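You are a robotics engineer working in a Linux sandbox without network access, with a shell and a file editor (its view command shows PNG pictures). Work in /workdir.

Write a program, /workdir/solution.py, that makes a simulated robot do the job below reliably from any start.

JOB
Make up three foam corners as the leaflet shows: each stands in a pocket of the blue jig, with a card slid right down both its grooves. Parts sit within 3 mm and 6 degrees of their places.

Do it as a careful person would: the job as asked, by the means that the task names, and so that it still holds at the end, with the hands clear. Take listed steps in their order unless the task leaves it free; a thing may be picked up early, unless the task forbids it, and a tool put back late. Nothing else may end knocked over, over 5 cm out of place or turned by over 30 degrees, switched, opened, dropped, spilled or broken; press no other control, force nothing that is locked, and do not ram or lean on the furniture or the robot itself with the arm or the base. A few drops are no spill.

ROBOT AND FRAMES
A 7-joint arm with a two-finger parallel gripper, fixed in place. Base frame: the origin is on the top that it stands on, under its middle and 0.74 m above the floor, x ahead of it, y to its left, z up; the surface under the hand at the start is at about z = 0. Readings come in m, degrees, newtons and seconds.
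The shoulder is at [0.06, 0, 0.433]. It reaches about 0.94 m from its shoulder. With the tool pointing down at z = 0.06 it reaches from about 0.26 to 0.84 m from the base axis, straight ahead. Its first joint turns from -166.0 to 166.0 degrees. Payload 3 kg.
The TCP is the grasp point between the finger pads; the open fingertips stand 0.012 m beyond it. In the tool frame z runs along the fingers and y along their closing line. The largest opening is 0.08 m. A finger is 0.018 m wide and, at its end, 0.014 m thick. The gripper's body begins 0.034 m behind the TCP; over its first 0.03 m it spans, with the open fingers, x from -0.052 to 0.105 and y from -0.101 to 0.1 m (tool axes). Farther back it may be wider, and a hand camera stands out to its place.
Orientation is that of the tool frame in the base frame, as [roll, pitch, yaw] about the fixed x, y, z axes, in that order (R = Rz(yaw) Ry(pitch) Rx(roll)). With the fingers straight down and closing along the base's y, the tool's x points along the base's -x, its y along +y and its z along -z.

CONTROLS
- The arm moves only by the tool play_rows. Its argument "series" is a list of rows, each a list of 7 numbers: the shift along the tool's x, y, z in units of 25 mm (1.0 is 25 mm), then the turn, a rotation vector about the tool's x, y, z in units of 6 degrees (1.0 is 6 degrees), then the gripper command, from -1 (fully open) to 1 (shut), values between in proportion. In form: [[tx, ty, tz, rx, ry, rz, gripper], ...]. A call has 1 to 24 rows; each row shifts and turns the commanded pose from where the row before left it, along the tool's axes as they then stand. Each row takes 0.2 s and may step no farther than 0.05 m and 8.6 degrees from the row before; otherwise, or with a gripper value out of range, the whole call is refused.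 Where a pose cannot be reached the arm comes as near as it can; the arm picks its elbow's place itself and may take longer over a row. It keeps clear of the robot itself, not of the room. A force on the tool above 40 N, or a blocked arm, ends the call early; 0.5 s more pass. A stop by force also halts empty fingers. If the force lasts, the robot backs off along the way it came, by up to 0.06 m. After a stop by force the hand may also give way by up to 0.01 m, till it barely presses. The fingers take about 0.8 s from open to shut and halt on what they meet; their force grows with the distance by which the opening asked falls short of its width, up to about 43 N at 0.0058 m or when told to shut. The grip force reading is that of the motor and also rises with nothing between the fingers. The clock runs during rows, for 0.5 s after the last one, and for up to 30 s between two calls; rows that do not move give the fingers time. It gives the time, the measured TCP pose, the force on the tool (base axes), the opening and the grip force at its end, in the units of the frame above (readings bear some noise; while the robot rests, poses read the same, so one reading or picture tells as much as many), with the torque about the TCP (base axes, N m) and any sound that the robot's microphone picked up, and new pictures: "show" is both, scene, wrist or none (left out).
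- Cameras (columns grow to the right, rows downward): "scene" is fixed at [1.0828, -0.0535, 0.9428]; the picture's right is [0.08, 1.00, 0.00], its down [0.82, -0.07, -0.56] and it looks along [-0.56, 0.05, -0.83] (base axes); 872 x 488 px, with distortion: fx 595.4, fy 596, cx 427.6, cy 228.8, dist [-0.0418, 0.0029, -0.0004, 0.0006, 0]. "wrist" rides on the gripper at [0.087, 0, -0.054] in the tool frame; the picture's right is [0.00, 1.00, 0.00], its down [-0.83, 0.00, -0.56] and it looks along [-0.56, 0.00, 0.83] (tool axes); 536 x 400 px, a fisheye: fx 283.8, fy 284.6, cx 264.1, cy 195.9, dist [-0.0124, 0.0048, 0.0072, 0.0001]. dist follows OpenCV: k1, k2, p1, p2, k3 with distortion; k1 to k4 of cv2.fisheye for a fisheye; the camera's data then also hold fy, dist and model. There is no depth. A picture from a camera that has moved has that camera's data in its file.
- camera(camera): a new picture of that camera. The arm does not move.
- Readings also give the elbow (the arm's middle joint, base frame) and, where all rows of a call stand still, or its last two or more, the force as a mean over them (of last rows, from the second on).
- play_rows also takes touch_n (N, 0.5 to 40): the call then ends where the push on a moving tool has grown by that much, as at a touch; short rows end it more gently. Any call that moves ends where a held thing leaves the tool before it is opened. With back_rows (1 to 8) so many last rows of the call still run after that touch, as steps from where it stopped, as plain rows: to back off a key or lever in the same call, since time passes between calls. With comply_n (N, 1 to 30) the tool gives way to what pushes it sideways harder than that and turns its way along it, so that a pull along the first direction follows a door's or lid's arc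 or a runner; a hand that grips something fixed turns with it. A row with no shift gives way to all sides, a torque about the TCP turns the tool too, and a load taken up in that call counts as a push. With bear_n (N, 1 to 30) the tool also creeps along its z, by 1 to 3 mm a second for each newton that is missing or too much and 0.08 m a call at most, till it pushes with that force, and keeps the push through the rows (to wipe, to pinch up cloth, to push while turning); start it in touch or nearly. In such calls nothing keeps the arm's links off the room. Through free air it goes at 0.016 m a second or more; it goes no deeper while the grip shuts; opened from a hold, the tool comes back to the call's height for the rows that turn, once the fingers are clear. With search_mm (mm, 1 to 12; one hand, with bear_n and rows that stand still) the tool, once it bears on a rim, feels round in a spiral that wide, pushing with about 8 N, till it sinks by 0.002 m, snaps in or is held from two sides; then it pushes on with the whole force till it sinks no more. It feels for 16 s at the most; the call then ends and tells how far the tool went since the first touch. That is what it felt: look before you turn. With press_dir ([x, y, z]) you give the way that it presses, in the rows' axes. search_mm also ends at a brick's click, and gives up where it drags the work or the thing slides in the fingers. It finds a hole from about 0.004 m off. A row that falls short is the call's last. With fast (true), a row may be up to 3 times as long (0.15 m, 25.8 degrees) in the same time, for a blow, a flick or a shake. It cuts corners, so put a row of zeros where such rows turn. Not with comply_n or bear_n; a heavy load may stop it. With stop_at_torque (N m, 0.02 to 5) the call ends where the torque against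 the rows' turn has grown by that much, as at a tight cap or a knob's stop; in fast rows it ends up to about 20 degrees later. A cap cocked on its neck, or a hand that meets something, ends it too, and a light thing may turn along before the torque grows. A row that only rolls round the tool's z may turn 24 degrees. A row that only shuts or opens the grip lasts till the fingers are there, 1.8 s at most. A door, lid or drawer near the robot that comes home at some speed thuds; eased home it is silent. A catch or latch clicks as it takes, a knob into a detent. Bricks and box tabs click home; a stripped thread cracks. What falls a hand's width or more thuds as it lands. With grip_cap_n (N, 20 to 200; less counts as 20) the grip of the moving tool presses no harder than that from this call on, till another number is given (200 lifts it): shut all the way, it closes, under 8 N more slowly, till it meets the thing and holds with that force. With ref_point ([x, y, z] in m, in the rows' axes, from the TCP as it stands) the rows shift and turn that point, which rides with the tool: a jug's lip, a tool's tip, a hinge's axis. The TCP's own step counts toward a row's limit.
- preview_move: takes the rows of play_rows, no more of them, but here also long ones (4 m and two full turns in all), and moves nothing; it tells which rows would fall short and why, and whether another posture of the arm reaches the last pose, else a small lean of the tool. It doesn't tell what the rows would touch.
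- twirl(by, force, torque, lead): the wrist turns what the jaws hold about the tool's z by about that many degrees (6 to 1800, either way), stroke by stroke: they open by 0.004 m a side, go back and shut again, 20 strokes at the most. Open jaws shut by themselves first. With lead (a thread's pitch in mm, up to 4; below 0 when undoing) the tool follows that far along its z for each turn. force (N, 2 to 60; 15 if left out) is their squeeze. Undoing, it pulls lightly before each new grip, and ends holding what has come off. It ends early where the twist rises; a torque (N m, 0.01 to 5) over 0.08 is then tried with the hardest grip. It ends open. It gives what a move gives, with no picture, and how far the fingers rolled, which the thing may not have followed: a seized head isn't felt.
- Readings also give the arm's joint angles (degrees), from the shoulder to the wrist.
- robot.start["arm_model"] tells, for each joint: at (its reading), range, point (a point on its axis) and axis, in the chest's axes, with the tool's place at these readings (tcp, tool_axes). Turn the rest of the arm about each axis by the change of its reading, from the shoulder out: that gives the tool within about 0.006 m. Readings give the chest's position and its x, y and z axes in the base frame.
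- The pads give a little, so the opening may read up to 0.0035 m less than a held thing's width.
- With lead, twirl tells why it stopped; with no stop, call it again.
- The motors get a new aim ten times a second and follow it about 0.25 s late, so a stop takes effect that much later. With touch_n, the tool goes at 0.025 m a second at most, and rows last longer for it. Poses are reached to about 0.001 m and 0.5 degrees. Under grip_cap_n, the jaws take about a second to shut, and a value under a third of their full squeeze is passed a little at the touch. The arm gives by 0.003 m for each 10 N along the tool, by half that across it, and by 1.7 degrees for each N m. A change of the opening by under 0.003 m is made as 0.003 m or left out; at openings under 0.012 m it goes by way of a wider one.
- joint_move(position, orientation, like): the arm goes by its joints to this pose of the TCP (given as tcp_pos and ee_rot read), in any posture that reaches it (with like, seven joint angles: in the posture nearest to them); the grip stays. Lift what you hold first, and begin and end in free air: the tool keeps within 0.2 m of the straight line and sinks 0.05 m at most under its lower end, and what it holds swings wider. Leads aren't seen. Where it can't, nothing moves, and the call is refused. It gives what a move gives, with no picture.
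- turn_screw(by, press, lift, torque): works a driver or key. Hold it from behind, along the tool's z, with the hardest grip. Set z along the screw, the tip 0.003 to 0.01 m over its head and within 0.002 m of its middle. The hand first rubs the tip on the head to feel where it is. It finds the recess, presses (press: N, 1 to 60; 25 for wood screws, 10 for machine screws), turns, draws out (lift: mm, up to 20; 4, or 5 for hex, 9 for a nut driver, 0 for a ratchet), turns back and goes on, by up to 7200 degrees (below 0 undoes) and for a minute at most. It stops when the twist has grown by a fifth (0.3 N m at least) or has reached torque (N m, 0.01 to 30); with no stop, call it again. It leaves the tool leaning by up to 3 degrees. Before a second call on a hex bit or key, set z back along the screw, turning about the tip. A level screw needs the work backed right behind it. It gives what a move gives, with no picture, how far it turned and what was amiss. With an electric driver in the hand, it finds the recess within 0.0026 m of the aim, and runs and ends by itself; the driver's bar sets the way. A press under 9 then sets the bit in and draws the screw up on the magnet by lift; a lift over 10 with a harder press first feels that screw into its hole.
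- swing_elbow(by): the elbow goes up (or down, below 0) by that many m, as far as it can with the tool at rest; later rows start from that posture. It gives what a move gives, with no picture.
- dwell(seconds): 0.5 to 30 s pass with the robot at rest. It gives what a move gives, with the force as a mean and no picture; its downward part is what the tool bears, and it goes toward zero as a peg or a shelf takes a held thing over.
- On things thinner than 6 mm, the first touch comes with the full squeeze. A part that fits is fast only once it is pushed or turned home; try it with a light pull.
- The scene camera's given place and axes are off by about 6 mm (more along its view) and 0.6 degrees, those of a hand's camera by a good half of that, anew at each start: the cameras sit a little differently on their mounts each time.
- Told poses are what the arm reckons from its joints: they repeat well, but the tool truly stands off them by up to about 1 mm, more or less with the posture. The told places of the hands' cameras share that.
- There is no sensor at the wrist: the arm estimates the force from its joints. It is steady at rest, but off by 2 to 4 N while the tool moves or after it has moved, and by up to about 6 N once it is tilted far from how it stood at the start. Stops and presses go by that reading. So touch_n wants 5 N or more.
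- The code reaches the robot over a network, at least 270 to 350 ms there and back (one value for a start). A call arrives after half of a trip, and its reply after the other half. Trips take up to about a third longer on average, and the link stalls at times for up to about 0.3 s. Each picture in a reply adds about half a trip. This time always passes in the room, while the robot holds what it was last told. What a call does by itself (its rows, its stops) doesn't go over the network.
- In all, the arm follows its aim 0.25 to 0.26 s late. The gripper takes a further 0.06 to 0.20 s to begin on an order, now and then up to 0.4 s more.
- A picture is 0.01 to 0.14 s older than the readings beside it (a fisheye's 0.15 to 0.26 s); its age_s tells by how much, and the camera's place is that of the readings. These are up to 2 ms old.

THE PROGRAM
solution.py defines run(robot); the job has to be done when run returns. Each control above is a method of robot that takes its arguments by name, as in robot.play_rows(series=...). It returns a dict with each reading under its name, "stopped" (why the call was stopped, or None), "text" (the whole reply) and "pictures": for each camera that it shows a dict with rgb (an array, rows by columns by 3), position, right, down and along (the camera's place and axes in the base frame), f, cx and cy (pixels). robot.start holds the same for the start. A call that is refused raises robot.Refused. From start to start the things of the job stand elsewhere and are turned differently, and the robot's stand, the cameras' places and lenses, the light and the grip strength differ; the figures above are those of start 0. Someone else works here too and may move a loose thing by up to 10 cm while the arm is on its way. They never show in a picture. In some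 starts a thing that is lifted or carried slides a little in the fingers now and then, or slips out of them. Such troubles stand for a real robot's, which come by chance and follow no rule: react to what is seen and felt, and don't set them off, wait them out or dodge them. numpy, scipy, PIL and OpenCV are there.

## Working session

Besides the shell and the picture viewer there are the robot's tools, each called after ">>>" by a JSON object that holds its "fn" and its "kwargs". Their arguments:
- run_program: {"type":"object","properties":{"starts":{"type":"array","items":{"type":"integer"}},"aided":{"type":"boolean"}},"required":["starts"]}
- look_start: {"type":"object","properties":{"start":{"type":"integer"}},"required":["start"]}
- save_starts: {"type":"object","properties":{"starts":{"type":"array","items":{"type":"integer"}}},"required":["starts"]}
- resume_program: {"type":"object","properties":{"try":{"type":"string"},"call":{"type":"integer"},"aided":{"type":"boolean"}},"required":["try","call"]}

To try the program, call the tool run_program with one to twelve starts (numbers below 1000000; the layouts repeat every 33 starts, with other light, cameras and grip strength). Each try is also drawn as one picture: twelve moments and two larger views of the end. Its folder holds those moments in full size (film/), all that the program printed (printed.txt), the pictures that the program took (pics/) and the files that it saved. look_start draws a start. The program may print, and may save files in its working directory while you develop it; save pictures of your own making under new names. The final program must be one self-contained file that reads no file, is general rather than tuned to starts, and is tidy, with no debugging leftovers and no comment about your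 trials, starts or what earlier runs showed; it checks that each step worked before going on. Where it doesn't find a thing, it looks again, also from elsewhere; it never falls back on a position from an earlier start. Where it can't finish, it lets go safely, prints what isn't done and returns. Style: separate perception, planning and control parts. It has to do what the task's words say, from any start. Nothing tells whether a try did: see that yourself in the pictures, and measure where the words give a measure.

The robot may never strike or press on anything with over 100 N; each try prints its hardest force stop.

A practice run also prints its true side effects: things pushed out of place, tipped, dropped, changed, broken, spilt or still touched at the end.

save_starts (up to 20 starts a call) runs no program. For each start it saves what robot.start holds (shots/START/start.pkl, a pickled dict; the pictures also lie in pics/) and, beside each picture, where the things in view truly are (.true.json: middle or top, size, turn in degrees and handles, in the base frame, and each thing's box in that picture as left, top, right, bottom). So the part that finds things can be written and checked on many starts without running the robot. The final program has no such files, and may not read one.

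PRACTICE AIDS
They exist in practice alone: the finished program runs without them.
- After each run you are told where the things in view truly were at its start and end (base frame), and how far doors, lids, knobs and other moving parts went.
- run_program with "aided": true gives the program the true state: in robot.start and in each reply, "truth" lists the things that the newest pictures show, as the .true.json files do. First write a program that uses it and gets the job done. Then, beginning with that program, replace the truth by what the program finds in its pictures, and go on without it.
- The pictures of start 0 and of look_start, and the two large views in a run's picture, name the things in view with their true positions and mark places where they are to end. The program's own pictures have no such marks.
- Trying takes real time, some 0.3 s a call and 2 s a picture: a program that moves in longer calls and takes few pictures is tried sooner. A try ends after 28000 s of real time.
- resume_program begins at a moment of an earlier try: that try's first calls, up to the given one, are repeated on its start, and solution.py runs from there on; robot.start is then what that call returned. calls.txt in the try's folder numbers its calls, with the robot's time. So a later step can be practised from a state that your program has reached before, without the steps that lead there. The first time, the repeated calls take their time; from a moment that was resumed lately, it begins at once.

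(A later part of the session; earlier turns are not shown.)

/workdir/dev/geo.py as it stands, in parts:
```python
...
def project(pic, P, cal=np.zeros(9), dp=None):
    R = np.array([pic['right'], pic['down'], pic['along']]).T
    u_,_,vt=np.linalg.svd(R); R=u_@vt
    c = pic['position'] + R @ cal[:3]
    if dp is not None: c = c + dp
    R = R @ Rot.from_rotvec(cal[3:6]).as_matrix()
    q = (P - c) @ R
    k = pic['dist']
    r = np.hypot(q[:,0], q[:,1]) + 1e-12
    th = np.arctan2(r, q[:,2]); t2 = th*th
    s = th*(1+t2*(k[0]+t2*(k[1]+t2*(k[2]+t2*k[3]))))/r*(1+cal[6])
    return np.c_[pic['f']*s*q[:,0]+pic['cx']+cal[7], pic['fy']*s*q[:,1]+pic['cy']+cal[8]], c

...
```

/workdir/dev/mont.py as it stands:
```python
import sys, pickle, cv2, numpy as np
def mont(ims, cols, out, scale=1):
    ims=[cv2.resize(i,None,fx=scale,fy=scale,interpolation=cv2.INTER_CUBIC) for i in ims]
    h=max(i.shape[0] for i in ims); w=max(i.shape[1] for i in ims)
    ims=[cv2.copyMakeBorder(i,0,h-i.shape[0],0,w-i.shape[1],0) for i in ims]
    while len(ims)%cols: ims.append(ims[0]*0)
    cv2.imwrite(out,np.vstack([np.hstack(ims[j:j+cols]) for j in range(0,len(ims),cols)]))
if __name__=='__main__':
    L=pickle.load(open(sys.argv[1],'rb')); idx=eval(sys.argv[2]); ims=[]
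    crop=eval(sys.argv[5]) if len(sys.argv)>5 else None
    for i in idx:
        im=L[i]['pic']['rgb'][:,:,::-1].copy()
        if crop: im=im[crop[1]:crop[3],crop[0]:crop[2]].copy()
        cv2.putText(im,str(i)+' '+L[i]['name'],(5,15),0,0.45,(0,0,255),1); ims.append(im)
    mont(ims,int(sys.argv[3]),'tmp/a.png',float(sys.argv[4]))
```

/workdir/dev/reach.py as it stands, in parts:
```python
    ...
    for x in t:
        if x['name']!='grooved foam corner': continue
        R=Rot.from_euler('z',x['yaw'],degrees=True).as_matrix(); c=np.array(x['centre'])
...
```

View /workdir/tmp/a.png

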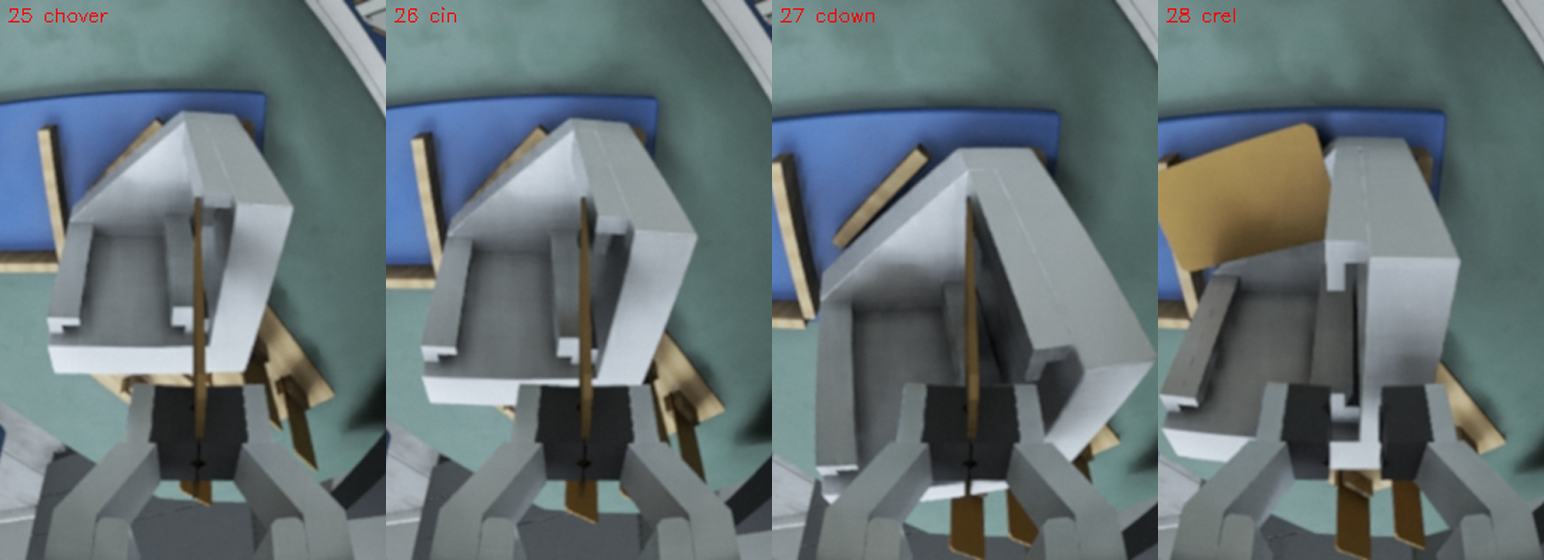

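```bash
cd /workdir; df -h . | tail -1; mkdir -p src; cat > src/a_head.py <<'EOF'
"""Make up three foam corners: stand each in a pocket of the jig and slide a card down both grooves.

The file has five parts: the shapes of the things, perception, planning, control, and the job's steps.
Lengths are in metres, angles in degrees, and a pose is a 4 x 4 matrix in the base frame.
"""
import itertools

import cv2
import numpy as np
from scipy.spatial.transform import Rotation

MM = 0.001
UP = np.array([0.0, 0.0, 1.0])


class Trouble(Exception):
    """A step of the job could not be done."""


# ======================================================================================
# Poses and shapes
# ======================================================================================

def turn(axis, degrees):
    return Rotation.from_rotvec(np.radians(degrees) * np.asarray(axis, float)).as_matrix()


def make_pose(position=(0, 0, 0), axes=np.eye(3)):
    pose = np.eye(4)
    pose[:3, :3], pose[:3, 3] = axes, position
    return pose


def level_pose(x, y, z, yaw=0.0):
    return make_pose((x, y, z), turn(UP, yaw))


def inverse(pose):
    return make_pose(-pose[:3, :3].T @ pose[:3, 3], pose[:3, :3].T)


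def transform(pose, points):
    return np.asarray(points) @ pose[:3, :3].T + pose[:3, 3]


def shifted(pose, offset):
    return make_pose(pose[:3, 3] + offset, pose[:3, :3])


def step_pose(step):
    """The pose of a step [x, y, z, rotation vector in degrees]."""
    return make_pose(step[:3], Rotation.from_rotvec(step[3:], degrees=True).as_matrix())


def step_between(first, second):
    """The step, in the axes of the first pose, that leads to the second."""
    change = inverse(first) @ second
    return np.r_[change[:3, 3], Rotation.from_matrix(change[:3, :3]).as_rotvec(degrees=True)]


def apart(first, second):
    """Distance and angle between two poses."""
    step = step_between(first, second)
    return np.linalg.norm(step[:3]), np.linalg.norm(step[3:])


def yaw_of(pose):
    return np.degrees(np.arctan2(pose[1, 0] - pose[0, 1], pose[0, 0] + pose[1, 1]))


def angle_between(first, second):
    return np.degrees(np.arctan2(np.linalg.norm(np.cross(first, second)), np.dot(first, second)))


def unit(vectors):
    return vectors / np.linalg.norm(vectors, axis=-1, keepdims=True)


def prism(outline, low, high):
    """An upright convex prism from measures in millimetres, its outline made anticlockwise."""
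    outline = np.array(outline, float) * MM
    following = np.roll(outline, -1, axis=0)
    if np.sum(outline[:, 0] * following[:, 1] - outline[:, 1] * following[:, 0]) < 0:
        outline = outline[::-1]
    return outline, low * MM, high * MM


def box(x0, x1, y0, y1, z0, z1):
    return prism([(x0, y0), (x1, y0), (x1, y1), (x0, y1)], z0, z1)


class Solid:
    """A rigid shape made of prisms, with points along its outer edges and over its faces."""

    def __init__(self, prisms, colours=None, edge_gap=3 * MM, skin_gap=8 * MM):
        self.prisms = prisms
        self.hulls = [self._planes(*p) for p in prisms]
        self.corners = np.array([[*xy, z] for outline, *levels in prisms for xy in outline for z in levels])
        self.middle = (self.corners.min(axis=0) + self.corners.max(axis=0)) / 2
        self.edge_points, self.edge_ways, self.edge_faces = self._edges(edge_gap)
        self.skin, self.skin_normals, owners = self._skin(skin_gap)
        self.skin_colours = np.array(colours or [""] * len(prisms))[owners]

    @staticmethod
    def _planes(outline, low, high):
        sides = np.roll(outline, -1, axis=0) - outline
        normals = unit(np.c_[sides[:, 1], -sides[:, 0], np.zeros(len(sides))])
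        return np.vstack([normals, UP, -UP]), np.r_[(normals[:, :2] * outline).sum(axis=1), high, -low]

    def _edges(self, gap):
        found = []
        for (outline, low, high), (normals, _) in zip(self.prisms, self.hulls):
            for i, (a, b) in enumerate(zip(outline, np.roll(outline, -1, axis=0))):
                for start, end, other in (([*a, high], [*b, high], UP), ([*a, low], [*b, low], -UP),
                                          ([*a, low], [*a, high], normals[(i - 1) % len(outline)])):
                    span = np.subtract(end, start)
                    count = max(1, round(np.linalg.norm(span) / gap))
                    found += [(start + span * (k + 0.5) / count, unit(span), normals[i], other)
                              for k in range(count)]
        points, ways, first, second = (np.array(column) for column in zip(*found))
        free = np.ones(len(points), bool)
        for one, other in ((first, second), (second, first)):
            free &= self.distance(points + 0.3 * MM * one - 0.1 * MM * other) > 0
        return points[free], ways[free], np.stack([first, second], axis=1)[free]

    def _skin(self, gap):
        def spread(length):
            count = max(1, round(length / gap))
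            return (np.arange(count) + 0.5) / count * length

        found = []
        for owner, ((outline, low, high), (normals, limits)) in enumerate(zip(self.prisms, self.hulls)):
            for a, b, normal in zip(outline, np.roll(outline, -1, axis=0), normals):
                found += [([*(a + unit(b - a) * s), low + h], normal, owner)
                          for s in spread(np.linalg.norm(b - a)) for h in spread(high - low)]
            axes = np.array([unit(outline[1] - outline[0]), -normals[0, :2]])
            flat = outline @ axes.T
            for offset in itertools.product(*(spread(size) for size in np.ptp(flat, axis=0))):
                xy = (flat.min(axis=0) + offset) @ axes
                if np.all(normals[:-2, :2] @ xy < limits[:-2]):
                    found += [([*xy, high], UP, owner), ([*xy, low], -UP, owner)]
        points, normals, owners = (np.array(column) for column in zip(*found))
        free = self.distance(points + 0.3 * MM * normals) > 0
        return points[free], normals[free], owners[free]

    def distance(self, points):
        """How far points lie outside the shape (below 0 inside)."""
        return np.min([(points @ normals.T - limits).max(axis=1) for normals, limits in self.hulls], axis=0)

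    def hides(self, points, eye, margin=-0.05 * MM):
        """Which points the shape, grown by the margin, hides from the eye."""
        hidden = np.zeros(len(points), bool)
        sight = eye - points
        for normals, limits in self.hulls:
            rate = sight @ normals.T
            rate[np.abs(rate) < 1e-12] = 1e-12
            crossing = (limits + margin - points @ normals.T) / rate
            enter = np.where(rate < 0, crossing, 0).max(axis=1)
            leave = np.where(rate > 0, crossing, 1).min(axis=1)
            hidden |= np.maximum(enter, 0) < np.minimum(leave, 1)
        return hidden


def foam_shape():
    """Origin under the middle; wall 0 runs along x at +y, wall 1 along y at -x."""
    def from_apex(outline, low, high):
        return prism([(u - 45, 45 - v) for u, v in outline], low, high)

    def block(u0, u1, v0, v1, low, high):
        return from_apex([(u0, v0), (u1, v0), (u1, v1), (u0, v1)], low, high)

    wall_and_lip = [(0, 90, 0, 20, 0, 100), (84, 90, 20, 24.8, 18, 92), (76, 90, 24.8, 29.5, 18, 92)]
    prisms = [block(*b) for b in wall_and_lip] + [block(*b[2:4], *b[:2], *b[4:]) for b in wall_and_lip]
    prisms += [block(20, 30, 20, 30, 18, 92), block(24.8, 36, 24.8, 36, 18, 92),
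               from_apex([(0, 0), (90, 0), (90, 29.5), (29.5, 90), (0, 90)], 0, 18)]
    return Solid(prisms, ["white"] * len(prisms))


def jig_shape():
    prisms = [box(-172.5, 172.5, -60, 60, 0, 14)]
    along, across = unit(np.array([1.0, 1.0])), unit(np.array([1.0, -1.0]))
    for x in (-113, 0, 113):
        bar = [np.array([x, 0]) + along * a + across * b
               for a, b in ((-30.5, 27.4), (30.5, 27.4), (30.5, 34.4), (-30.5, 34.4))]
        prisms += [box(x - 50.7, x - 43.7, -44.3, 42.7, 14, 30), box(x - 42.7, x + 44.3, 43.7, 50.7, 14, 30),
                   prism(bar, 14, 26)]
    return Solid(prisms, ["blue"] + ["wood"] * 9, edge_gap=4 * MM)


def stand_shape():
    prisms = [box(-85, 85, -85, 85, 0, 6)]
    for x, y in itertools.product((-42, 42), (-55, 0, 55)):
        prisms += [box(x - 20, x + 20, y + side * 1.4, y + side * 6.4, 6, 24) for side in (-1, 1)]
    return Solid(prisms, ["wood"] * len(prisms), edge_gap=4 * MM)


def finger_shape(side):
    """One finger in the tool's frame, with the jaws shut."""
    return Solid([box(-9, 9, 0, side * 14, -10, 12), box(-10, 10, side * 4, side * 20, -20, -10),
                  box(-11, 11, side * 8, side * 27, -36, -20)], edge_gap=5 * MM)


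FOAM = foam_shape()
JIG = jig_shape()
STAND = stand_shape()
BOARD = Solid([box(-122.5, 122.5, -122.5, 122.5, 0, 6)], ["wood"], edge_gap=6 * MM, skin_gap=15 * MM)
CARD = Solid([box(-25.5, 25.5, -1, 1, 0, 82)], ["kraft"])
FINGERS = {side: finger_shape(side) for side in (-1, 1)}
PALM = Solid([box(-21, 21, -101, 101, -60, -34), box(-32, 32, -103, 103, -125, -60)], edge_gap=8 * MM)
HAND_FITTINGS = Solid([box(-52, -20, -20, 20, -95, -50), box(72, 116, -20, 20, -90, -42),
                       box(30, 75, -10, 10, -112, -62), box(-55, 55, -55, 55, -270, -125)], edge_gap=8 * MM)

FOAM_HEIGHT, CARD_HEIGHT, CARD_WIDTH = 100 * MM, 82 * MM, 51 * MM
WALL = 20 * MM
POCKETS = [level_pose((x + 3.1) * MM, -3.1 * MM, 14 * MM) for x in (-113, 0, 113)]
GROOVES = [level_pose(12 * MM, 22.6 * MM, 18 * MM), level_pose(-22.6 * MM, -12 * MM, 18 * MM, 90)]
SLOTS = [level_pose(x * MM, y * MM, 6 * MM) for x, y in itertools.product((-42, 42), (-55, 0, 55))]

EOF
cat > src/b_view.py <<'EOF'

# ======================================================================================
# Perception
# ======================================================================================

def ramp(values, low, high):
    return np.clip((values - low) / (high - low), 0, 1)


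class View:
    """One picture with its camera. The mount error is a pose in the axes of the told camera."""

    def __init__(self, picture, mount_error=np.eye(4), tool=None, opening=0.0):
        axes = np.array([picture["right"], picture["down"], picture["along"]], float).T
        self.told = make_pose(picture["position"], Rotation.from_matrix(axes).as_matrix())
        self.pose = self.told @ mount_error
        self.focal = np.array([picture["f"], picture.get("fy", picture["f"])])
        self.centre = np.array([picture["cx"], picture["cy"]])
        self.dist = np.r_[picture.get("dist", []), np.zeros(5)]
        self.fisheye = picture.get("model") == "fisheye"
        self.image = cv2.GaussianBlur(np.asarray(picture["rgb"], np.float32), (0, 0), 0.7)
        self.tool = tool
        self.hand = [] if tool is None else hand_parts(tool, opening)
        self._colours = self._edge_maps = None

    @property
    def eye(self):
        return self.pose[:3, 3]

    def project(self, points, pose=None):
        """Pixels of points, for the camera's own pose or another."""
        pose = self.pose if pose is None else pose
        local = (points - pose[:3, 3]) @ pose[:3, :3]
        flat, depth, k = local[..., :2], local[..., 2], self.dist
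        if self.fisheye:
            radius = np.linalg.norm(flat, axis=-1) + 1e-12
            angle = np.minimum(np.arctan2(radius, depth), 1.5)
            a2 = angle ** 2
            flat = flat * (angle * (1 + a2 * (k[0] + a2 * (k[1] + a2 * (k[2] + a2 * k[3])))) / radius)[..., None]
        else:
            x, y = np.moveaxis(np.clip(flat / np.maximum(depth, 1e-6)[..., None], -1.3, 1.3), -1, 0)
            r2 = x * x + y * y
            scale = 1 + r2 * (k[0] + r2 * (k[1] + r2 * k[4]))
            flat = np.stack([x * scale + 2 * k[2] * x * y + k[3] * (r2 + 2 * x * x),
                             y * scale + 2 * k[3] * x * y + k[2] * (r2 + 2 * y * y)], axis=-1)
        return flat * self.focal + self.centre

    def frames(self, pixels, border=5):
        size = np.array(self.image.shape[1::-1])
        inside = np.all((pixels > border) & (pixels < size - 1 - border), axis=-1)
        if self.fisheye:
            inside &= np.linalg.norm(pixels - self.centre, axis=-1) < 1.05 * self.focal[0]
        return inside

    def sees(self, points, others=()):
        """Which points are in the picture and hidden neither by the hand nor by the other things."""
        seen = self.frames(self.project(points))
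        for things, margin in ((self.hand, 2 * MM), (others, 0.3 * MM)):
            for solid, pose in things:
                back = inverse(pose)
                seen[seen] = ~solid.hides(transform(back, points[seen]), transform(back, self.eye), margin)
        return seen

    def sample(self, image, pixels, method=cv2.INTER_LINEAR):
        grid = np.atleast_2d(pixels[..., 0]).astype(np.float32), np.atleast_2d(pixels[..., 1]).astype(np.float32)
        if not grid[0].size:
            return np.zeros(pixels.shape[:-1] + image.shape[2:], np.float32)
        return cv2.remap(image, *grid, method).reshape(pixels.shape[:-1] + image.shape[2:])

    def colour(self, name):
        """A map, from 0 to 1, of how much each pixel looks like that material."""
        if self._colours is None:
            red, green, blue = np.moveaxis(np.log(self.image + 4), -1, 0)
            warmth, greenness = red - blue, green - red
            warm = ramp(warmth, 0.22, 0.36) * ramp(-greenness, -0.03, 0.04)
            self._colours = {
                "blue": ramp(-warmth, 0.25, 0.5) * ramp(blue - green, 0.1, 0.25),
                "wood": warm,
                "kraft": warm * ramp(warmth, 0.7, 0.95),
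                "table": ramp(greenness, 0.06, 0.14) * ramp(green - blue, -0.06, 0.0),
                "white": ramp(-np.abs(warmth - 0.03), -0.36, -0.22) * ramp(-greenness, -0.16, -0.08)
                * ramp(green, np.log(30), np.log(55)),
                "light": green}
        return self._colours[name]

    def edge_maps(self):
        """For eight directions, how clearly each pixel lies on an edge that crosses that direction."""
        if self._edge_maps is None:
            dx, dy = (cv2.Sobel(self.image, cv2.CV_32F, *order, scale=1 / 8) for order in ((1, 0), (0, 1)))
            maps = []
            for angle in np.arange(8) * np.pi / 8:
                c, s = float(np.cos(angle)), float(np.sin(angle))
                across, along = np.linalg.norm(c * dx + s * dy, axis=2), np.linalg.norm(c * dy - s * dx, axis=2)
                strength = np.maximum(across - 1.2 * along - 0.7, 0)
                maps.append(cv2.GaussianBlur(strength / (strength + 6), (0, 0), 1.0))
            self._edge_maps = np.array(maps)
        return self._edge_maps

    def nearest_edges(self, pixels, normals, span):
        """Offset along the normal, and strength, of the likeliest edge within the span of each pixel."""
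        steps = np.arange(-span - 1, span + 1.01, 0.5)
        line = pixels[:, None] + steps[:, None] * normals[:, None]
        sideways = (normals[:, ::-1] * [-1, 1])[:, None]
        profile = sum(self.sample(self.image, line + k * sideways, cv2.INTER_CUBIC) for k in (-1.2, 0, 1.2)) / 3
        slope = np.linalg.norm(profile[:, 2:] - profile[:, :-2], axis=2)
        before, at, after = slope[:, :-2], slope[:, 1:-1], slope[:, 2:]
        merit = np.where((at >= before) & (at > after), np.sqrt(at) * np.exp(-(steps[2:-2] / span) ** 2), 0)
        best = np.arange(len(pixels)), merit.argmax(axis=1)
        bend = np.minimum(before[best] - 2 * at[best] + after[best], -1e-6)
        offsets = steps[2:-2][best[1]] + np.clip(0.25 * (before[best] - after[best]) / bend, -0.5, 0.5)
        return offsets, np.where(merit[best] > 0, at[best], 0)


def hand_parts(tool, opening):
    return [(PALM, tool)] + [(finger, tool @ make_pose((0, side * opening / 2, 0))) for side, finger in FINGERS.items()]


def visible_edges(view, solid, pose, others=()):
    """Edge points of a thing that the view shows (in the thing's frame), their pixels and normals."""
    eye = transform(inverse(pose), view.eye)
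    facing = np.einsum("nij,nj->ni", solid.edge_faces, unit(eye - solid.edge_points)) > 0
    keep = facing.sum(axis=1) == 1 if solid is CARD else facing.any(axis=1)
    keep[keep] = ~solid.hides(solid.edge_points[keep], eye)
    keep[keep] = view.sees(transform(pose, solid.edge_points[keep]), others)
    points = solid.edge_points[keep]
    pixels = view.project(transform(pose, points))
    tangents = view.project(transform(pose, points + MM * solid.edge_ways[keep])) - pixels
    scale = view.focal[0] * MM / np.linalg.norm(points - eye, axis=1)
    long = np.linalg.norm(tangents, axis=1) > 0.2 * scale
    return points[long], pixels[long], unit(tangents[long])[:, ::-1] * [-1, 1]


def edge_support(view, solid, pose, others=()):
    """The share of a thing's visible edges that the picture bears out, and how many points that rests on."""
    _, pixels, normals = visible_edges(view, solid, pose, others)
    offsets, strengths = view.nearest_edges(pixels, normals, 2.0)
    return np.sum((np.abs(offsets) < 1.0) & (strengths > 3)) / max(len(pixels), 1), len(pixels)


def colour_support(view, solid, pose, others=()):
    """The share of a thing's visible faces that have the right colour, and how many points that rests on."""
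    eye = transform(inverse(pose), view.eye)
    keep = np.sum(solid.skin_normals * unit(eye - solid.skin), axis=1) > 0.15
    keep[keep] = ~solid.hides(solid.skin[keep], eye)
    keep[keep] = view.sees(transform(pose, solid.skin[keep]), others)
    pixels, names = view.project(transform(pose, solid.skin[keep])), solid.skin_colours[keep]
    total = sum(view.sample(view.colour(name), pixels[names == name]).sum() for name in set(names))
    return total / max(len(names), 1), len(names)


def fit_edges(views, solid, guess, doubt, others=(), spans=(4, 3, 2, 2), mount_doubt=None, prior=None):
    """Fit a thing's pose, and if asked the camera's mount error, to the edges in some views.

    The doubt is how far the pose may lie from the prior (or the guess): six figures, in the thing's axes.
    """
    prior = guess if prior is None else prior
    doubts = np.r_[doubt, [] if mount_doubt is None else mount_doubt]
    mount = step_between(views[0].told, views[0].pose)
    values = np.r_[step_between(prior, guess), [] if mount_doubt is None else mount] / doubts

    def unpack(scaled):
        full = scaled * doubts
        return prior @ step_pose(full[:6]), step_pose(full[6:] if len(full) > 6 else mount)

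    for span in spans:
        pose, error = unpack(values)
        matches = []
        for view in views:
            if mount_doubt is not None:
                view.pose = view.told @ error
            points, pixels, normals = visible_edges(view, solid, pose, others)
            offsets, strengths = view.nearest_edges(pixels, normals, span)
            weights = ramp(strengths, 2, 14)
            matches.append((view, points, pixels + offsets[:, None] * normals, normals, weights))

        def misses(scaled):
            pose, error = unpack(scaled)
            return np.concatenate([
                ((view.project(transform(pose, points), view.pose if mount_doubt is None else view.told @ error)
                  - targets) * normals).sum(axis=1) for view, points, targets, normals, _ in matches])

        trust = np.concatenate([match[4] for match in matches])
        base = misses(values)
        slopes = np.array([(misses(values + 1e-3 * e) - base) / 1e-3 for e in np.eye(len(values))]).T
        change = np.zeros(len(values))
        for _ in range(6):
            weights = 0.3 * trust / (1 + ((base + slopes @ change) / (span / 4)) ** 2)
            change = -np.linalg.solve((slopes.T * weights) @ slopes + np.eye(len(values)),
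                                      slopes.T @ (weights * base) + values)
        values = values + change
    return unpack(values)


def search_nearby(view, solid, guess, ranges, others=(), pivot=np.eye(4), count=3):
    """The best few poses on a grid round a guess. Ranges: {axis of the pivot frame, 0 to 5: (extent, step)}."""
    points, _, normals = visible_edges(view, solid, guess, others)
    if len(points) < 10:
        return [guess]
    every = max(1, len(points) // 200)
    points = transform(inverse(pivot), points[::every])
    bins = np.round(np.arctan2(normals[::every, 1], normals[::every, 0]) * 8 / np.pi).astype(int) % 8
    ticks = [np.arange(-round(e / s), round(e / s) + 1) * s for e, s in (ranges.get(i, (0, 1)) for i in range(6))]
    steps = np.array(list(itertools.product(*ticks)), float)
    maps, scores = view.edge_maps(), []
    for part in np.array_split(steps, len(steps) // 500 + 1):
        turned = Rotation.from_rotvec(part[:, 3:], degrees=True).as_matrix() @ points.T
        pixels = view.project(transform(guess @ pivot, turned.transpose(0, 2, 1) + part[:, None, :3]))
        columns, rows = (np.clip(np.round(pixels[..., i]).astype(int), 0, maps.shape[2 - i] - 1) for i in (0, 1))
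        scores.append(maps[bins, rows, columns].mean(axis=1))
    scores, grain = np.concatenate(scores), np.array([ranges.get(i, (0, 1))[1] for i in range(6)])
    best = []
    while len(best) < count and scores.max() > 0:
        step = steps[scores.argmax()]
        best.append(guess @ pivot @ step_pose(step) @ inverse(pivot))
        scores[np.all(np.abs(steps - step) < 2.5 * grain, axis=1)] = 0
    return best or [guess]

EOF
cat > dev/lib.py <<'EOF'
import glob, os, json, pickle, sys
src=''.join(open(f).read() for f in sorted(glob.glob('/workdir/src/*.py')))
open('/workdir/tmp/built.py','w').write(src)
exec(compile(src,'/workdir/tmp/built.py','exec'))
sys.path.insert(0,'/workdir/dev')
from mont import mont
IDS=sorted(int(x) for x in os.listdir('/workdir/shots') if os.path.exists(f'/workdir/shots/{x}/start.pkl'))
def shot(i): return pickle.load(open(f'/workdir/shots/{i}/start.pkl','rb'))
def truth(i,cam='scene'): return json.load(open(f'/workdir/shots/{i}/pics/000_{cam}.true.json'))['things']
SOL={'corner jig':JIG,'grooved foam corner':FOAM,'card stand':STAND,'corner board':BOARD,'kraft facing card':CARD}
def tpose(t): return level_pose(t['centre'][0],t['centre'][1],t['centre'][2]-t['size'][2]/2,t['yaw'])
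def draw(view,items,scale=2,crop=None,label='',others=()):
    im=cv2.resize(np.clip(view.image,0,255).astype(np.uint8)[:,:,::-1],None,fx=scale,fy=scale,interpolation=cv2.INTER_CUBIC)
    for k,(s,p) in enumerate(items):
        for u in visible_edges(view,s,p,[o for j,o in enumerate(items) if j!=k]+list(others))[1]:
            cv2.circle(im,tuple(np.round((u+.5)*scale-.5).astype(int)),1 if scale>1.9 else 0,(0,0,255),-1)
    if crop: im=im[int(crop[1]*scale):int(crop[3]*scale),int(crop[0]*scale):int(crop[2]*scale)].copy()
    cv2.putText(im,str(label),(4,14),0,.5,(0,255,255),1)
    return im
np.set_printoptions(precision=2,suppress=True,linewidth=170)
EOF
cat > dev/colours.py <<'EOF'
exec(open('dev/lib.py').read())
for cam in ('scene','wrist'):
  S={}
  for i in IDS:
    v=View(shot(i)['pictures'][cam]); T=[(SOL[t['name']],tpose(t),t['name']) for t in truth(i,cam) if t['name'] in SOL]
    l=np.log(v.image+4); f=np.stack([l[...,0]-l[...,2],l[...,1]-l[...,0],l[...,1]-l[...,2],v.image[...,1]],-1)
    acc={}
    for k,(s,p,n) in enumerate(T):
        eye=transform(inverse(p),v.eye); keep=(np.sum(s.skin_normals*unit(eye-s.skin),1)>.3)&~s.hides(s.skin,eye)&(s.skin_colours==s.skin_colours[0])
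        P=transform(p,s.skin[keep]); P=P[v.sees(P,[(a,b) for j,(a,b,_) in enumerate(T) if j!=k])]
        if len(P)>20: acc.setdefault(n,[]).append(v.sample(f,v.project(P)))
        if s is JIG:
            P=transform(p,[[x,y,0] for x in np.arange(-.15,.15,.01) for y in (-.09,.09)]); P=P[v.sees(P)]
            if len(P)>10: acc.setdefault('table',[]).append(v.sample(f,v.project(P)))
    for n,a in acc.items(): S.setdefault(n,[]).append(np.median(np.concatenate(a),0))
  for n,a in S.items(): print(cam,n,len(a),np.min(a,0),np.median(a,0),np.max(a,0))
print(len(FOAM.edge_points),len(JIG.edge_points),len(FOAM.skin))
M=[]
for i in IDS:
    d=shot(i); T=make_pose(d['tcp_pos'],Rotation.from_euler('xyz',d['ee_rot'],degrees=True).as_matrix()); w=d['pictures']['wrist']; m=inverse(T)@View(w).told
    M.append(np.r_[m[:3,3]*1e3,m[:3,2],w['f'],w['cx'],w['cy']])
print(np.mean(M,0),np.std(M,0))
EOF
python3 dev/colours.py
```

```text
/dev/vda        252G  1.6G   80G   2% /
scene corner jig 33 [-0.81  0.12 -0.45 80.78] [ -0.64   0.29  -0.35 107.32] [ -0.03   0.37  -0.02 140.19]
scene table 33 [ -0.19   0.09   0.04 119.75] [ -0.03   0.15   0.12 144.39] [  0.08   0.23   0.19 171.72]
scene grooved foam corner 33 [ -0.04  -0.07  -0.01 132.32] [  0.07  -0.01   0.07 170.71] [  0.19   0.02   0.17 198.01]
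scene kraft facing card 30 [ 0.14 -0.33  0.2  70.59] [ 0.83 -0.25  0.57 84.2 ] [  0.98  -0.03   0.7  120.39]
scene corner board 12 [  0.3   -0.16   0.23 163.25] [  0.36  -0.09   0.27 181.04] [  0.53  -0.06   0.36 214.1 ]
scene card stand 25 [ 0.37 -0.26  0.26 79.34] [  0.51  -0.16   0.36 126.96] [  0.66  -0.1    0.43 163.94]
wrist corner jig 33 [-0.7   0.14 -0.42 94.6 ] [ -0.53   0.23  -0.29 116.06] [ -0.35   0.31  -0.2  157.67]
wrist table 33 [ -0.2    0.04   0.01 115.95] [ -0.03   0.13   0.1  143.99] [  0.14   0.22   0.18 194.35]
wrist grooved foam corner 33 [ -0.08  -0.12  -0.03 111.41] [  0.08  -0.01   0.07 160.61] [  0.25   0.06   0.14 200.16]
wrist kraft facing card 10 [ 0.58 -0.38  0.41 54.76] [ 0.89 -0.28  0.61 62.64] [ 1.18 -0.18  0.8  84.88]
wrist corner board 12 [  0.27  -0.14   0.21 134.8 ] [  0.39  -0.1    0.27 180.61] [  0.49  -0.05   0.34 238.29]
wrist card stand 13 [  0.24  -0.22   0.18 125.64] [  0.45  -0.14   0.31 137.01] [  0.58  -0.06   0.39 175.92]
799 1002 962
[ 86.56   0.1  -53.27  -0.56   0.     0.83 283.8  264.1  195.9 ] [0.92 0.66 0.15 0.   0.   0.   0.   0.   0.  ]
```

```bash
cd /workdir; cat > dev/wb.py <<'EOF'
exec(open('dev/lib.py').read())
def cast(img):
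    l=np.log(img[::4,::4].reshape(-1,3)+4); l=l[(l[:,1]>np.log(60))&(l.max(1)<np.log(250))]
    c=np.c_[l[:,0]-l[:,1],l[:,2]-l[:,1]]
    c=c[(np.abs(c[:,0]-c[:,1]-.08)<.25)&(np.abs(c.sum(1)+.04)<.13)]
    return np.median(c,0)
for cam in ('scene','wrist'):
  S={}
  for i in IDS:
    v=View(shot(i)['pictures'][cam]); T=[(SOL[t['name']],tpose(t),t['name']) for t in truth(i,cam) if t['name'] in SOL]
    c=cast(v.image if cam=='scene' else v.image[370:,170:360])
    l=np.log(v.image+4)-[c[0],0,c[1]]; f=np.stack([l[...,0]-l[...,2],l[...,1]-l[...,0],l[...,1]-l[...,2]],-1)
    acc={}
    for k,(s,p,n) in enumerate(T):
        eye=transform(inverse(p),v.eye); keep=(np.sum(s.skin_normals*unit(eye-s.skin),1)>.3)&~s.hides(s.skin,eye)&(s.skin_colours==s.skin_colours[0])
        if s is FOAM: keep&=s.skin[:,2]>.099
        P=transform(p,s.skin[keep]); P=P[v.sees(P,[(a,b) for j,(a,b,_) in enumerate(T) if j!=k])]
        if len(P)>20: acc.setdefault(n,[]).append(v.sample(f,v.project(P)))
        if s is JIG:
            P=transform(p,[[x,y,0] for x in np.arange(-.15,.15,.01) for y in (-.09,.09)]); P=P[v.sees(P)]
            if len(P)>10: acc.setdefault('table',[]).append(v.sample(f,v.project(P)))
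    for n,a in acc.items(): S.setdefault(n,[]).append(np.median(np.concatenate(a),0))
  for n,a in S.items(): print(cam,n,len(a),*np.percentile(a,[4,50,96],axis=0))
L=pickle.load(open('runs/005_start0/log.pkl','rb'))
print(np.array([step_between(make_pose(l['p'],l['R']),View(l['pic']).told)*[1e3,1e3,1e3,1,1,1] for l in L if l['cam']=='wrist'])[::3])
EOF
python3 dev/wb.py
```

```text
scene corner jig 33 [-0.78  0.26 -0.45] [-0.73  0.31 -0.41] [-0.59  0.34 -0.33]
scene table 33 [-0.13  0.14  0.04] [-0.11  0.17  0.07] [-0.08  0.19  0.08]
scene grooved foam corner 33 [-0.1  -0.01 -0.08] [-0.05  0.01 -0.03] [0.01 0.04 0.  ]
scene kraft facing card 30 [ 0.38 -0.27  0.28] [ 0.77 -0.25  0.52] [ 0.86 -0.1   0.59]
scene corner board 12 [ 0.23 -0.13  0.19] [ 0.31 -0.08  0.23] [ 0.38 -0.05  0.25]
scene card stand 25 [ 0.38 -0.17  0.27] [ 0.46 -0.15  0.3 ] [ 0.5  -0.12  0.33]
wrist corner jig 33 [-0.72  0.19 -0.42] [-0.6   0.24 -0.37] [-0.49  0.31 -0.29]
wrist table 33 [-0.15  0.11  0.02] [-0.11  0.15  0.04] [-0.07  0.19  0.07]
wrist grooved foam corner 30 [-0.12 -0.02 -0.08] [-0.06  0.01 -0.05] [-0.    0.04 -0.  ]
wrist kraft facing card 10 [ 0.71 -0.31  0.48] [ 0.85 -0.28  0.57] [ 0.98 -0.24  0.66]
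wrist corner board 12 [ 0.24 -0.13  0.17] [ 0.3  -0.08  0.22] [ 0.39 -0.06  0.26]
wrist card stand 13 [ 0.34 -0.16  0.22] [ 0.4  -0.13  0.27] [ 0.45 -0.11  0.29]
[[ 85.46  -0.99 -53.4  -26.81 -26.71  87.05]
 [ 86.07  -0.69 -52.95 -26.82 -26.86  87.18]
 [ 87.87  -0.44 -53.2  -26.83 -26.89  87.05]
 [ 86.31   0.86 -53.05 -26.78 -26.7   87.22]
 [ 87.46  -0.08 -52.79 -26.82 -26.98  87.14]
 [ 87.87  -0.28 -53.45 -26.73 -26.84  87.05]
 [ 86.19   0.99 -53.1  -26.76 -26.77  87.24]
 [ 86.19  -1.04 -53.45 -26.88 -26.95  87.12]
 [ 86.52  -1.23 -53.46 -26.86 -26.92  87.24]]
```

```bash
cd /workdir; cat > dev/t1.py <<'EOF'
exec(open('dev/lib.py').read())
for f in ('004','005'):
  L=pickle.load(open(f'runs/{f}_start0/log.pkl','rb'))
  for l in [l for l in L if l['cam']=='wrist'][::2]:
    T=make_pose(l['p'],l['R']); c=View(l['pic']).told
    print(l['name'],l['p'],round(yaw_of(T@np.diag([-1,1,-1,1]))),(c[:3,3]-transform(T,[.0868,0,-.0533]))*1e3)
for i in IDS[:14]:
    d=shot(i); T=make_pose(d['tcp_pos'],Rotation.from_euler('xyz',d['ee_rot'],degrees=True).as_matrix()); c=View(d['pictures']['wrist']).told
    print(i,T[:3,3],(c[:3,3]-transform(T,[.0868,0,-.0533]))*1e3)
EOF
python3 dev/t1.py
```

```text
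leaf [ 0.37 -0.21  0.31] -129 [0.46 0.11 0.11]
jig [ 0.47 -0.04  0.12] -82 [ 1.5  -0.04  0.43]
jig [ 0.48 -0.07  0.12] 98 [ 0.6   0.59 -0.1 ]
cards [0.31 0.1  0.16] 135 [ 1.09  0.91 -0.05]
cards [0.27 0.11 0.16] 0 [ 1.63  0.74 -0.2 ]
foam [ 0.63 -0.31  0.17] 0 [ 1.2   0.36 -0.3 ]
foam [ 0.66 -0.32  0.15] -30 [1.54 0.17 0.  ]
foam [ 0.63 -0.3   0.17] 30 [ 0.98  0.75 -0.37]
foam [ 0.62 -0.32  0.17] -120 [ 0.49 -0.33 -0.16]
pre [ 0.65 -0.33  0.17] 61 [1.51 0.7  0.1 ]
held [ 0.65 -0.33  0.1 ] 61 [0.86 0.5  0.05]
hover [ 0.37 -0.04  0.13] -172 [0.63 0.24 0.05]
placed [ 0.37 -0.04  0.16] -172 [ 0.99  0.6  -0.1 ]
cat [0.36 0.12 0.08] -45 [ 0.78  0.4  -0.35]
clift [0.36 0.12 0.21] -45 [ 1.08  0.5  -0.25]
cin [ 0.38 -0.05  0.19] -171 [ 0.65  0.18 -0.5 ]
crel [ 0.37 -0.05  0.19] -172 [ 1.15  0.47 -0.05]
cpre [0.32 0.08 0.12] -45 [0.96 0.27 0.55]
cheld [0.32 0.08 0.08] -45 [ 1.13  0.27 -0.2 ]
chover [ 0.35 -0.09  0.19] 98 [0.64 0.85 0.05]
cdown [ 0.35 -0.09  0.14] 98 [ 0.98  0.44 -0.15]
cdone [ 0.35 -0.09  0.19] 98 [1.17 0.46 0.15]
0 [ 0.46 -0.14  0.28] [ 1.4  0.4 -0.1]
1 [0.09 0.49 0.35] [ 1.19 -0.11 -0.05]
2 [0.35 0.33 0.35] [ 1.2 -0.8 -0.2]
4 [0.55 0.06 0.31] [ 0.8  1.  -0.2]
5 [0.52 0.04 0.29] [-0.9 -0.  -0. ]
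6 [0.51 0.22 0.28] [ 0.7   0.46 -0.3 ]
7 [0.1  0.41 0.3 ] [1.4  0.06 0.1 ]
8 [ 0.48 -0.01  0.34] [ 1.2 -0.8  0.2]
9 [0.41 0.36 0.3 ] [-0.9 -0.2  0. ]
10 [0.37 0.36 0.27] [ 1.41  0.3  -0.15]
11 [0.36 0.35 0.31] [-1.2 -0.6  0.1]
12 [0.48 0.04 0.27] [ 0.89 -0.25 -0.05]
13 [0.47 0.11 0.32] [-0.81 -0.7   0.05]
14 [0.27 0.31 0.32] [ 0.6  1.1 -0.2]
```

```bash
cd /workdir; head -8 runs/006_start0/printed.txt | cut -c1-150; python3 - <<'EOF'
s=open('src/b_view.py').read()
a=s.index('class View:'); b=s.index('        self.focal =')
s=s[:a]+'''def colour_cast(rgb):
    """The camera's tint: the logarithms of red, green and blue over green, where things are about grey."""
    levels = np.log(np.asarray(rgb, np.float32)[::3, ::3].reshape(-1, 3) + 4)
    tints = (levels - levels[:, 1:2])[(levels[:, 1] > np.log(50)) & (levels.max(axis=1) < np.log(250))]
    grey = (np.abs(tints[:, 0] - tints[:, 2] - 0.08) < 0.25) & (np.abs(tints.sum(axis=1) + 0.04) < 0.13)
    return np.median(tints[grey], axis=0) if grey.sum() > 20 else np.zeros(3, np.float32)


def camera_pose(picture):
    axes = np.array([picture["right"], picture["down"], picture["along"]], float).T
    return make_pose(picture["position"], Rotation.from_matrix(axes).as_matrix())


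class View:
    """One picture with its camera: where that is told to be, and where it is with its mount's error."""

    def __init__(self, picture, cast, told, mount_error=np.eye(4), tool=None, opening=0.0):
        self.cast, self.told, self.pose = cast, told, told @ mount_error
'''+s[b:]
a=s.index('            red, green, blue = np.moveaxis'); b=s.index('        return self._colours[name]')
s=s[:a]+'''            red, green, blue = np.moveaxis(np.log(self.image + 4) - self.cast, -1, 0)
            warmth, greenness = red - blue, green - red
            wood = ramp(warmth, 0.1, 0.22) * ramp(-greenness, -0.05, 0.0)
            white = (ramp(-np.abs(warmth + 0.04), -0.28, -0.18) * ramp(-greenness, -0.13, -0.07)
                     * ramp(green, np.log(30), np.log(55)))
            self._colours = {"blue": ramp(blue - green, 0.12, 0.24) * ramp(-warmth, 0.25, 0.4),
                             "wood": wood, "kraft": wood * ramp(warmth, 0.5, 0.7), "white": white,
                             "table": ramp(greenness, 0.06, 0.11) * ramp(green - blue, -0.08, -0.02),
                             "bright": white * np.exp(green) / 255}
'''+s[b:]
open('src/b_view.py','w').write(s)
EOF
cat > src/c_find.py <<'EOF'

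def doubts(across, height, lean, yaw):
    """Six figures of doubt about a pose, from millimetres and degrees."""
    return np.array([across * MM, across * MM, height * MM, lean, lean, yaw])


class Kind:
    """How a kind of thing is looked for: by the outline of its main face, of one colour, at one height."""

    def __init__(self, solid, colour, faces, level, foot, yaws, lean):
        self.solid, self.colour, self.level, self.foot, self.yaws, self.lean = solid, colour, level, foot, yaws, lean
        self.outlines = [solid.prisms[i][0] for i in faces]


FOAMS = Kind(FOAM, "bright", (0, 3), 105 * MM, 5 * MM, range(0, 360, 6), 3.0)
JIGS = Kind(JIG, "blue", (0,), 14 * MM, 0.0, range(0, 360, 4), 0.1)
STANDS = Kind(STAND, "wood", (0,), 6 * MM, 0.0, range(0, 180, 5), 0.1)
BOARDS = Kind(BOARD, "wood", (0,), 6 * MM, 0.0, range(0, 90, 3), 0.1)
WORKSPACE = np.array([[-0.3, -0.9], [1.15, 0.9]])


def plan_view(view, colour, level, area, cell):
    """A colour map laid flat on a level plane, as seen from above, and where the picture covers it."""
    xs, ys = (np.arange(area[0][i], area[1][i], cell) for i in (0, 1))
    pixels = view.project(np.dstack([*np.meshgrid(xs, ys), np.full((len(ys), len(xs)), level)]))
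    covered = view.frames(pixels, 1)
    return view.sample(view.colour(colour), pixels) * covered, covered


def outline_candidates(view, kind, area, count):
    """Poses where the colour fills the kind's outline and stops at it, the best first."""
    cell = 3 * MM
    flat = plan_view(view, kind.colour, kind.level, area, cell)[0].astype(np.float32)
    half = int(max(np.linalg.norm(o, axis=1).max() for o in kind.outlines) / cell) + 6
    flat = np.pad(flat, half)
    best = turns = None
    for yaw in kind.yaws:
        inside = np.zeros((2 * half + 1,) * 2, np.uint8)
        for outline in kind.outlines:
            corners = (outline @ turn(UP, yaw)[:2, :2].T / cell + half) * 16
            cv2.fillConvexPoly(inside, np.round(corners).astype(np.int32), 1, shift=4)
        rim = cv2.dilate(inside, cv2.getStructuringElement(cv2.MORPH_ELLIPSE, (7, 7))) - inside
        core = cv2.erode(inside, cv2.getStructuringElement(cv2.MORPH_ELLIPSE, (3, 3)))
        score = cv2.matchTemplate(flat, (core / core.sum() - 0.85 * rim / rim.sum()).astype(np.float32), cv2.TM_CCORR)
        if best is None:
            best, turns = score, np.zeros_like(score)
        turns[score > best] = yaw
        best = np.maximum(best, score)
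    found = []
    while len(found) < count and best.max() > 0.12:
        row, column = np.unravel_index(best.argmax(), best.shape)
        found.append(level_pose(area[0][0] + column * cell, area[0][1] + row * cell, kind.foot, turns[row, column]))
        cv2.circle(best, (int(column), int(row)), 10, 0, -1)
    return found


def likeness(view, solid, pose, others=()):
    """From 0 to 1: how well the picture shows that thing at that pose."""
    edges, count = edge_support(view, solid, pose, others)
    if count < 25:
        return 0.0
    colours = colour_support(view, solid, pose, others)[0]
    return edges * ramp(colours, 0.3, 0.7)


def locate(view, solid, guess, doubt, others=(), ranges=None, pivot=np.eye(4)):
    """A thing's pose near a guess, and its likeness there."""
    starts = [guess] + (search_nearby(view, solid, guess, ranges, others, pivot) if ranges else [])
    fits = [fit_edges([view], solid, start, doubt, others, prior=guess)[0] for start in starts]
    merits = [likeness(view, solid, pose, others) for pose in fits]
    return fits[int(np.argmax(merits))], max(merits)


def slide_ranges(across, yaw, step=1.5):
    return {0: (across * MM, step * MM), 1: (across * MM, step * MM), 5: (yaw, step * 1.3)}


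def find_things(view, kind, area=WORKSPACE, others=(), height_doubt=4.0, tries=8):
    """Things of a kind that stand upright within an area: (pose, likeness), the best first."""
    found = []
    for guess in outline_candidates(view, kind, area, tries):
        if any(apart(guess, pose)[0] < 0.06 and merit > 0.55 for pose, merit in found):
            continue
        for yaw in {JIG: (0, 180), STAND: (0, 90)}.get(kind.solid, (0,)):
            found.append(locate(view, kind.solid, guess @ level_pose(0, 0, 0, yaw),
                                doubts(10, height_doubt, max(kind.lean, height_doubt / 8), 6), others,
                                slide_ranges(9, 6, 2.2)))
    distinct = []
    for pose, merit in sorted(found, key=lambda item: -item[1]):
        if all(apart(pose, other)[0] > 0.06 for other, _ in distinct):
            distinct.append((pose, merit))
    return distinct

EOF
cat > dev/tfind.py <<'EOF'
exec(open('dev/lib.py').read())
import time
for i in IDS:
    pic=shot(i)['pictures']['scene']; v=View(pic,colour_cast(pic['rgb']),camera_pose(pic)); T=truth(i); s=f'{i:2d}'; t0=time.time()
    for kind,name,n,sym in ((JIGS,'corner jig',1,360),(FOAMS,'grooved foam corner',3,360),(STANDS,'card stand',1,180),(BOARDS,'corner board',1,90)):
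        oth=[(FOAM,p) for p,_ in foams[:3]] if kind is BOARDS else []
        f=find_things(v,kind,others=oth,tries=12 if n==3 else 3,height_doubt=8)
        if n==3: foams=f
        tt=[tpose(t) for t in T if t['name']==name]
        s+=' |'
        for k,(p,m) in enumerate(f[:n+1]):
            if tt and k<n:
                q=min(tt,key=lambda q:apart(p,q)[0]); s+=' %.2f(%d,%d)'%(m,np.linalg.norm(transform(p,kind.solid.middle)-transform(q,kind.solid.middle))*1e3,(yaw_of(p)-yaw_of(q)+sym/2)%sym-sym/2)
            else: s+=' %.2f'%m
    print(s,'%.1fs'%(time.time()-t0),flush=True)
EOF
python3 dev/tfind.py
```

```text
jmove err [-0.1  0.3 -0.1] [11.7, 15.9, -16.2, 138.8, 9.9, 26.2, -13.0] None 2.2
d [0. 0. 0.] |  -0.2   0.1   0.2 |  -0.3   0.1   0.1 | [-179.9, 0.1, -179.8] [1.6, 1.0, 3.9] [1.6, 1.0, 3.9] 
d [0. 0. 0.] |  -0.2   0.1   0.1 |  -0.2   0.1   0.1 | [-179.9, 0.1, -179.8] [1.5, 1.0, 3.9] [1.6, 1.1, 3.9] 
d [0. 0. 0.] |  -0.2   0.1   0.1 |  -0.2   0.1   0.2 | [-179.9, 0.1, -179.8] [1.6, 1.0, 4.0] [1.5, 1.0, 4.0] 
d [0.3 0.  0. ] |  -0.5   0.1   0.1 |  -0.5   0.1   0.2 | [-179.9, 0.1, -179.8] [1.6, 0.9, 3.9] [1.6, 1.0, 3.9] 
d [0.3 0.  0. ] |   0.3  -0.2  -0.2 |   0.4  -0.2  -0.1 | [-179.9, 0.1, -179.8] [2.0, 1.1, 3.9] [2.1, 1.1, 3.8] 
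d [0.3 0.  0. ] |   0.1  -0.2  -0.1 |   0.1  -0.2  -0.1 | [-179.9, 0.1, -179.8] [2.1, 1.2, 3.9] [2.0, 1.2, 3.8] 
d [0.3 0.  0. ] |  -0.2  -0.2  -0.1 |  -0.2  -0.2  -0.1 | [-179.9, 0.1, -179.8] [2.1, 1.2, 3.9] [2.1, 1.2, 3.9] 
 0 | 0.96(10,0) | 0.98(6,0) 0.93(5,0) 0.87(5,0) 0.56 | 0.71(9,0) 0.53 | 1.00(6,0) 0.33 2.4s
 1 | 0.96(14,0) | 0.94(12,0) 0.93(12,0) 0.92(11,0) 0.53 | 0.75(16,0) 0.56 | 1.00 0.28 2.3s
 2 | 0.91(18,0) | 0.95(14,0) 0.93(13,0) 0.62(14,-3) 0.43 | 0.72(23,0) 0.58 | 0.87 0.48 2.4s
 4 | 0.83(7,0) | 0.94(8,0) 0.90(10,0) 0.89(7,-1) 0.62 | 0.68 | 0.30(598,-6) 0.21 2.3s
 5 | 0.97(12,0) | 0.91(9,0) 0.82(7,0) 0.82(8,0) 0.61 | 0.66 0.57 | 0.99 0.27 2.4s
 6 | 0.88(17,0) | 0.96(20,0) 0.90(19,0) 0.83(23,0) 0.65 | 0.71 0.57 | 0.27(582,-26) 0.19 2.6s
 7 | 0.88(13,0) | 0.93(12,0) 0.91(12,0) 0.52(14,-89) 0.43 | 0.79(21,0) 0.54 | 0.47 2.5s
 8 | 0.86(7,0) | 0.95(6,0) 0.92(5,0) 0.83(6,-1) 0.47 | 0.73(10,0) | 0.36 2.4s
 9 | 0.87(8,0) | 0.93(8,0) 0.87(6,0) 0.85(7,0) 0.38 | 0.73(12,0) 0.55 | 1.00(5,0) 0.45 2.4s
10 | 0.06(677,144) | 0.94(441,170) 0.93(11,0) 0.90(10,0) 0.74 | 0.76(11,0) 0.44 | 0.56(662,2) 2.7s
11 | 0.96(4,0) | 0.97(10,-1) 0.95(5,-1) 0.74(7,-1) 0.56 | 0.74(6,0) | 0.31 2.3s
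12 | 0.97(5,0) | 0.98(5,0) 0.94(5,-1) 0.92(6,0) 0.48 | 0.71 0.45 | 0.31 2.4s
13 | 0.98(14,0) | 0.93(10,0) 0.86(12,0) 0.85(11,0) 0.71 | 0.72(19,0) 0.45 | 0.93 0.24 2.5s
14 | 0.92(19,0) | 0.94(19,0) 0.91(20,0) 0.85(20,0) 0.59 | 0.78(23,0) | 0.39 2.2s
15 | 0.92(16,0) | 0.95(13,0) 0.95(15,0) 0.78(7,0) 0.49 | 0.76(15,0) 0.55 | 0.35 2.5s
16 | 0.86(14,0) | 0.97(11,0) 0.97(12,0) 0.93(11,0) 0.45 | 0.70(19,-1) 0.58 | 0.99 0.41 2.4s
17 | 0.59(44,0) 0.32 | 0.92(13,0) 0.90(13,0) 0.89(12,0) 0.26 | 0.78(23,0) 0.54 | 1.00 0.42 2.7s
18 | 0.91(7,0) | 0.95(8,0) 0.94(8,0) 0.81(8,0) 0.47 | 0.74(6,0) | 0.41 2.2s
19 | 0.96(6,0) | 0.91(15,0) 0.90(7,0) 0.78(9,0) 0.52 | 0.68 | 0.07 2.4s
20 | 0.90(9,0) | 0.94(5,0) 0.94(5,0) 0.92(4,0) 0.42 | 0.78(12,0) 0.55 | 0.47 2.4s
21 | 0.94(24,0) | 0.92(20,0) 0.87(20,0) 0.85(21,-1) 0.58 | 0.74(31,0) 0.59 | 0.99(21,-1) 2.4s
22 | 0.89(12,0) | 0.93(16,0) 0.76(13,0) 0.47(68,-89) 0.42 | 0.59(18,0) | 0.11(553,-8) 2.2s
23 | 0.79(16,0) | 0.92(5,0) 0.91(6,0) 0.83(9,0) 0.46 | 0.76 0.63 | 0.51 2.3s
24 | 0.96(13,0) | 0.93(11,0) 0.92(13,0) 0.91(13,0) 0.54 | 0.81(18,0) 0.62 | 0.72 0.36 2.2s
25 | 0.88(10,0) | 0.98(12,0) 0.91(14,0) 0.73(22,0) 0.62 | 0.67(13,0) 0.56 | 0.33(580,0) 2.6s
26 | 0.82(8,0) | 0.93(11,0) 0.91(9,0) 0.86(8,0) 0.44 | 0.75(13,0) 0.42 | 0.98 0.54 2.2s
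27 | 0.84(6,0) | 0.95(6,0) 0.94(6,0) 0.86(7,0) 0.74 | 0.73 0.49 | 0.27(597,0) 2.5s
28 | 0.93(3,0) | 0.97(3,0) 0.92(2,0) 0.92(3,0) 0.61 | 0.72(9,0) 0.55 | 1.00 0.35 2.1s
29 | 0.84(8,0) | 0.92(7,0) 0.92(7,0) 0.81(8,0) 0.57 | 0.80 | 0.44(645,0) 2.1s
30 | 0.86(11,0) | 0.96(16,0) 0.95(13,0) 0.79(19,0) 0.52 | 0.76(10,0) | 0.24(588,10) 2.2s
31 | 0.61(18,0) | 0.91(19,0) 0.70(28,0) 0.46(373,133) 0.45 | 0.69(7,0) 0.62 | 0.33 2.5s
32 | 0.94(12,0) | 0.99(11,1) 0.93(11,0) 0.92(8,0) 0.70 | 0.68(14,0) 0.41 | 0.85 0.34 2.2s
36 | 0.92(8,0) | 0.92(7,0) 0.90(7,0) 0.87(6,0) 0.52 | 0.78(11,0) 0.58 | 1.00(6,0) 0.33 2.5s
```

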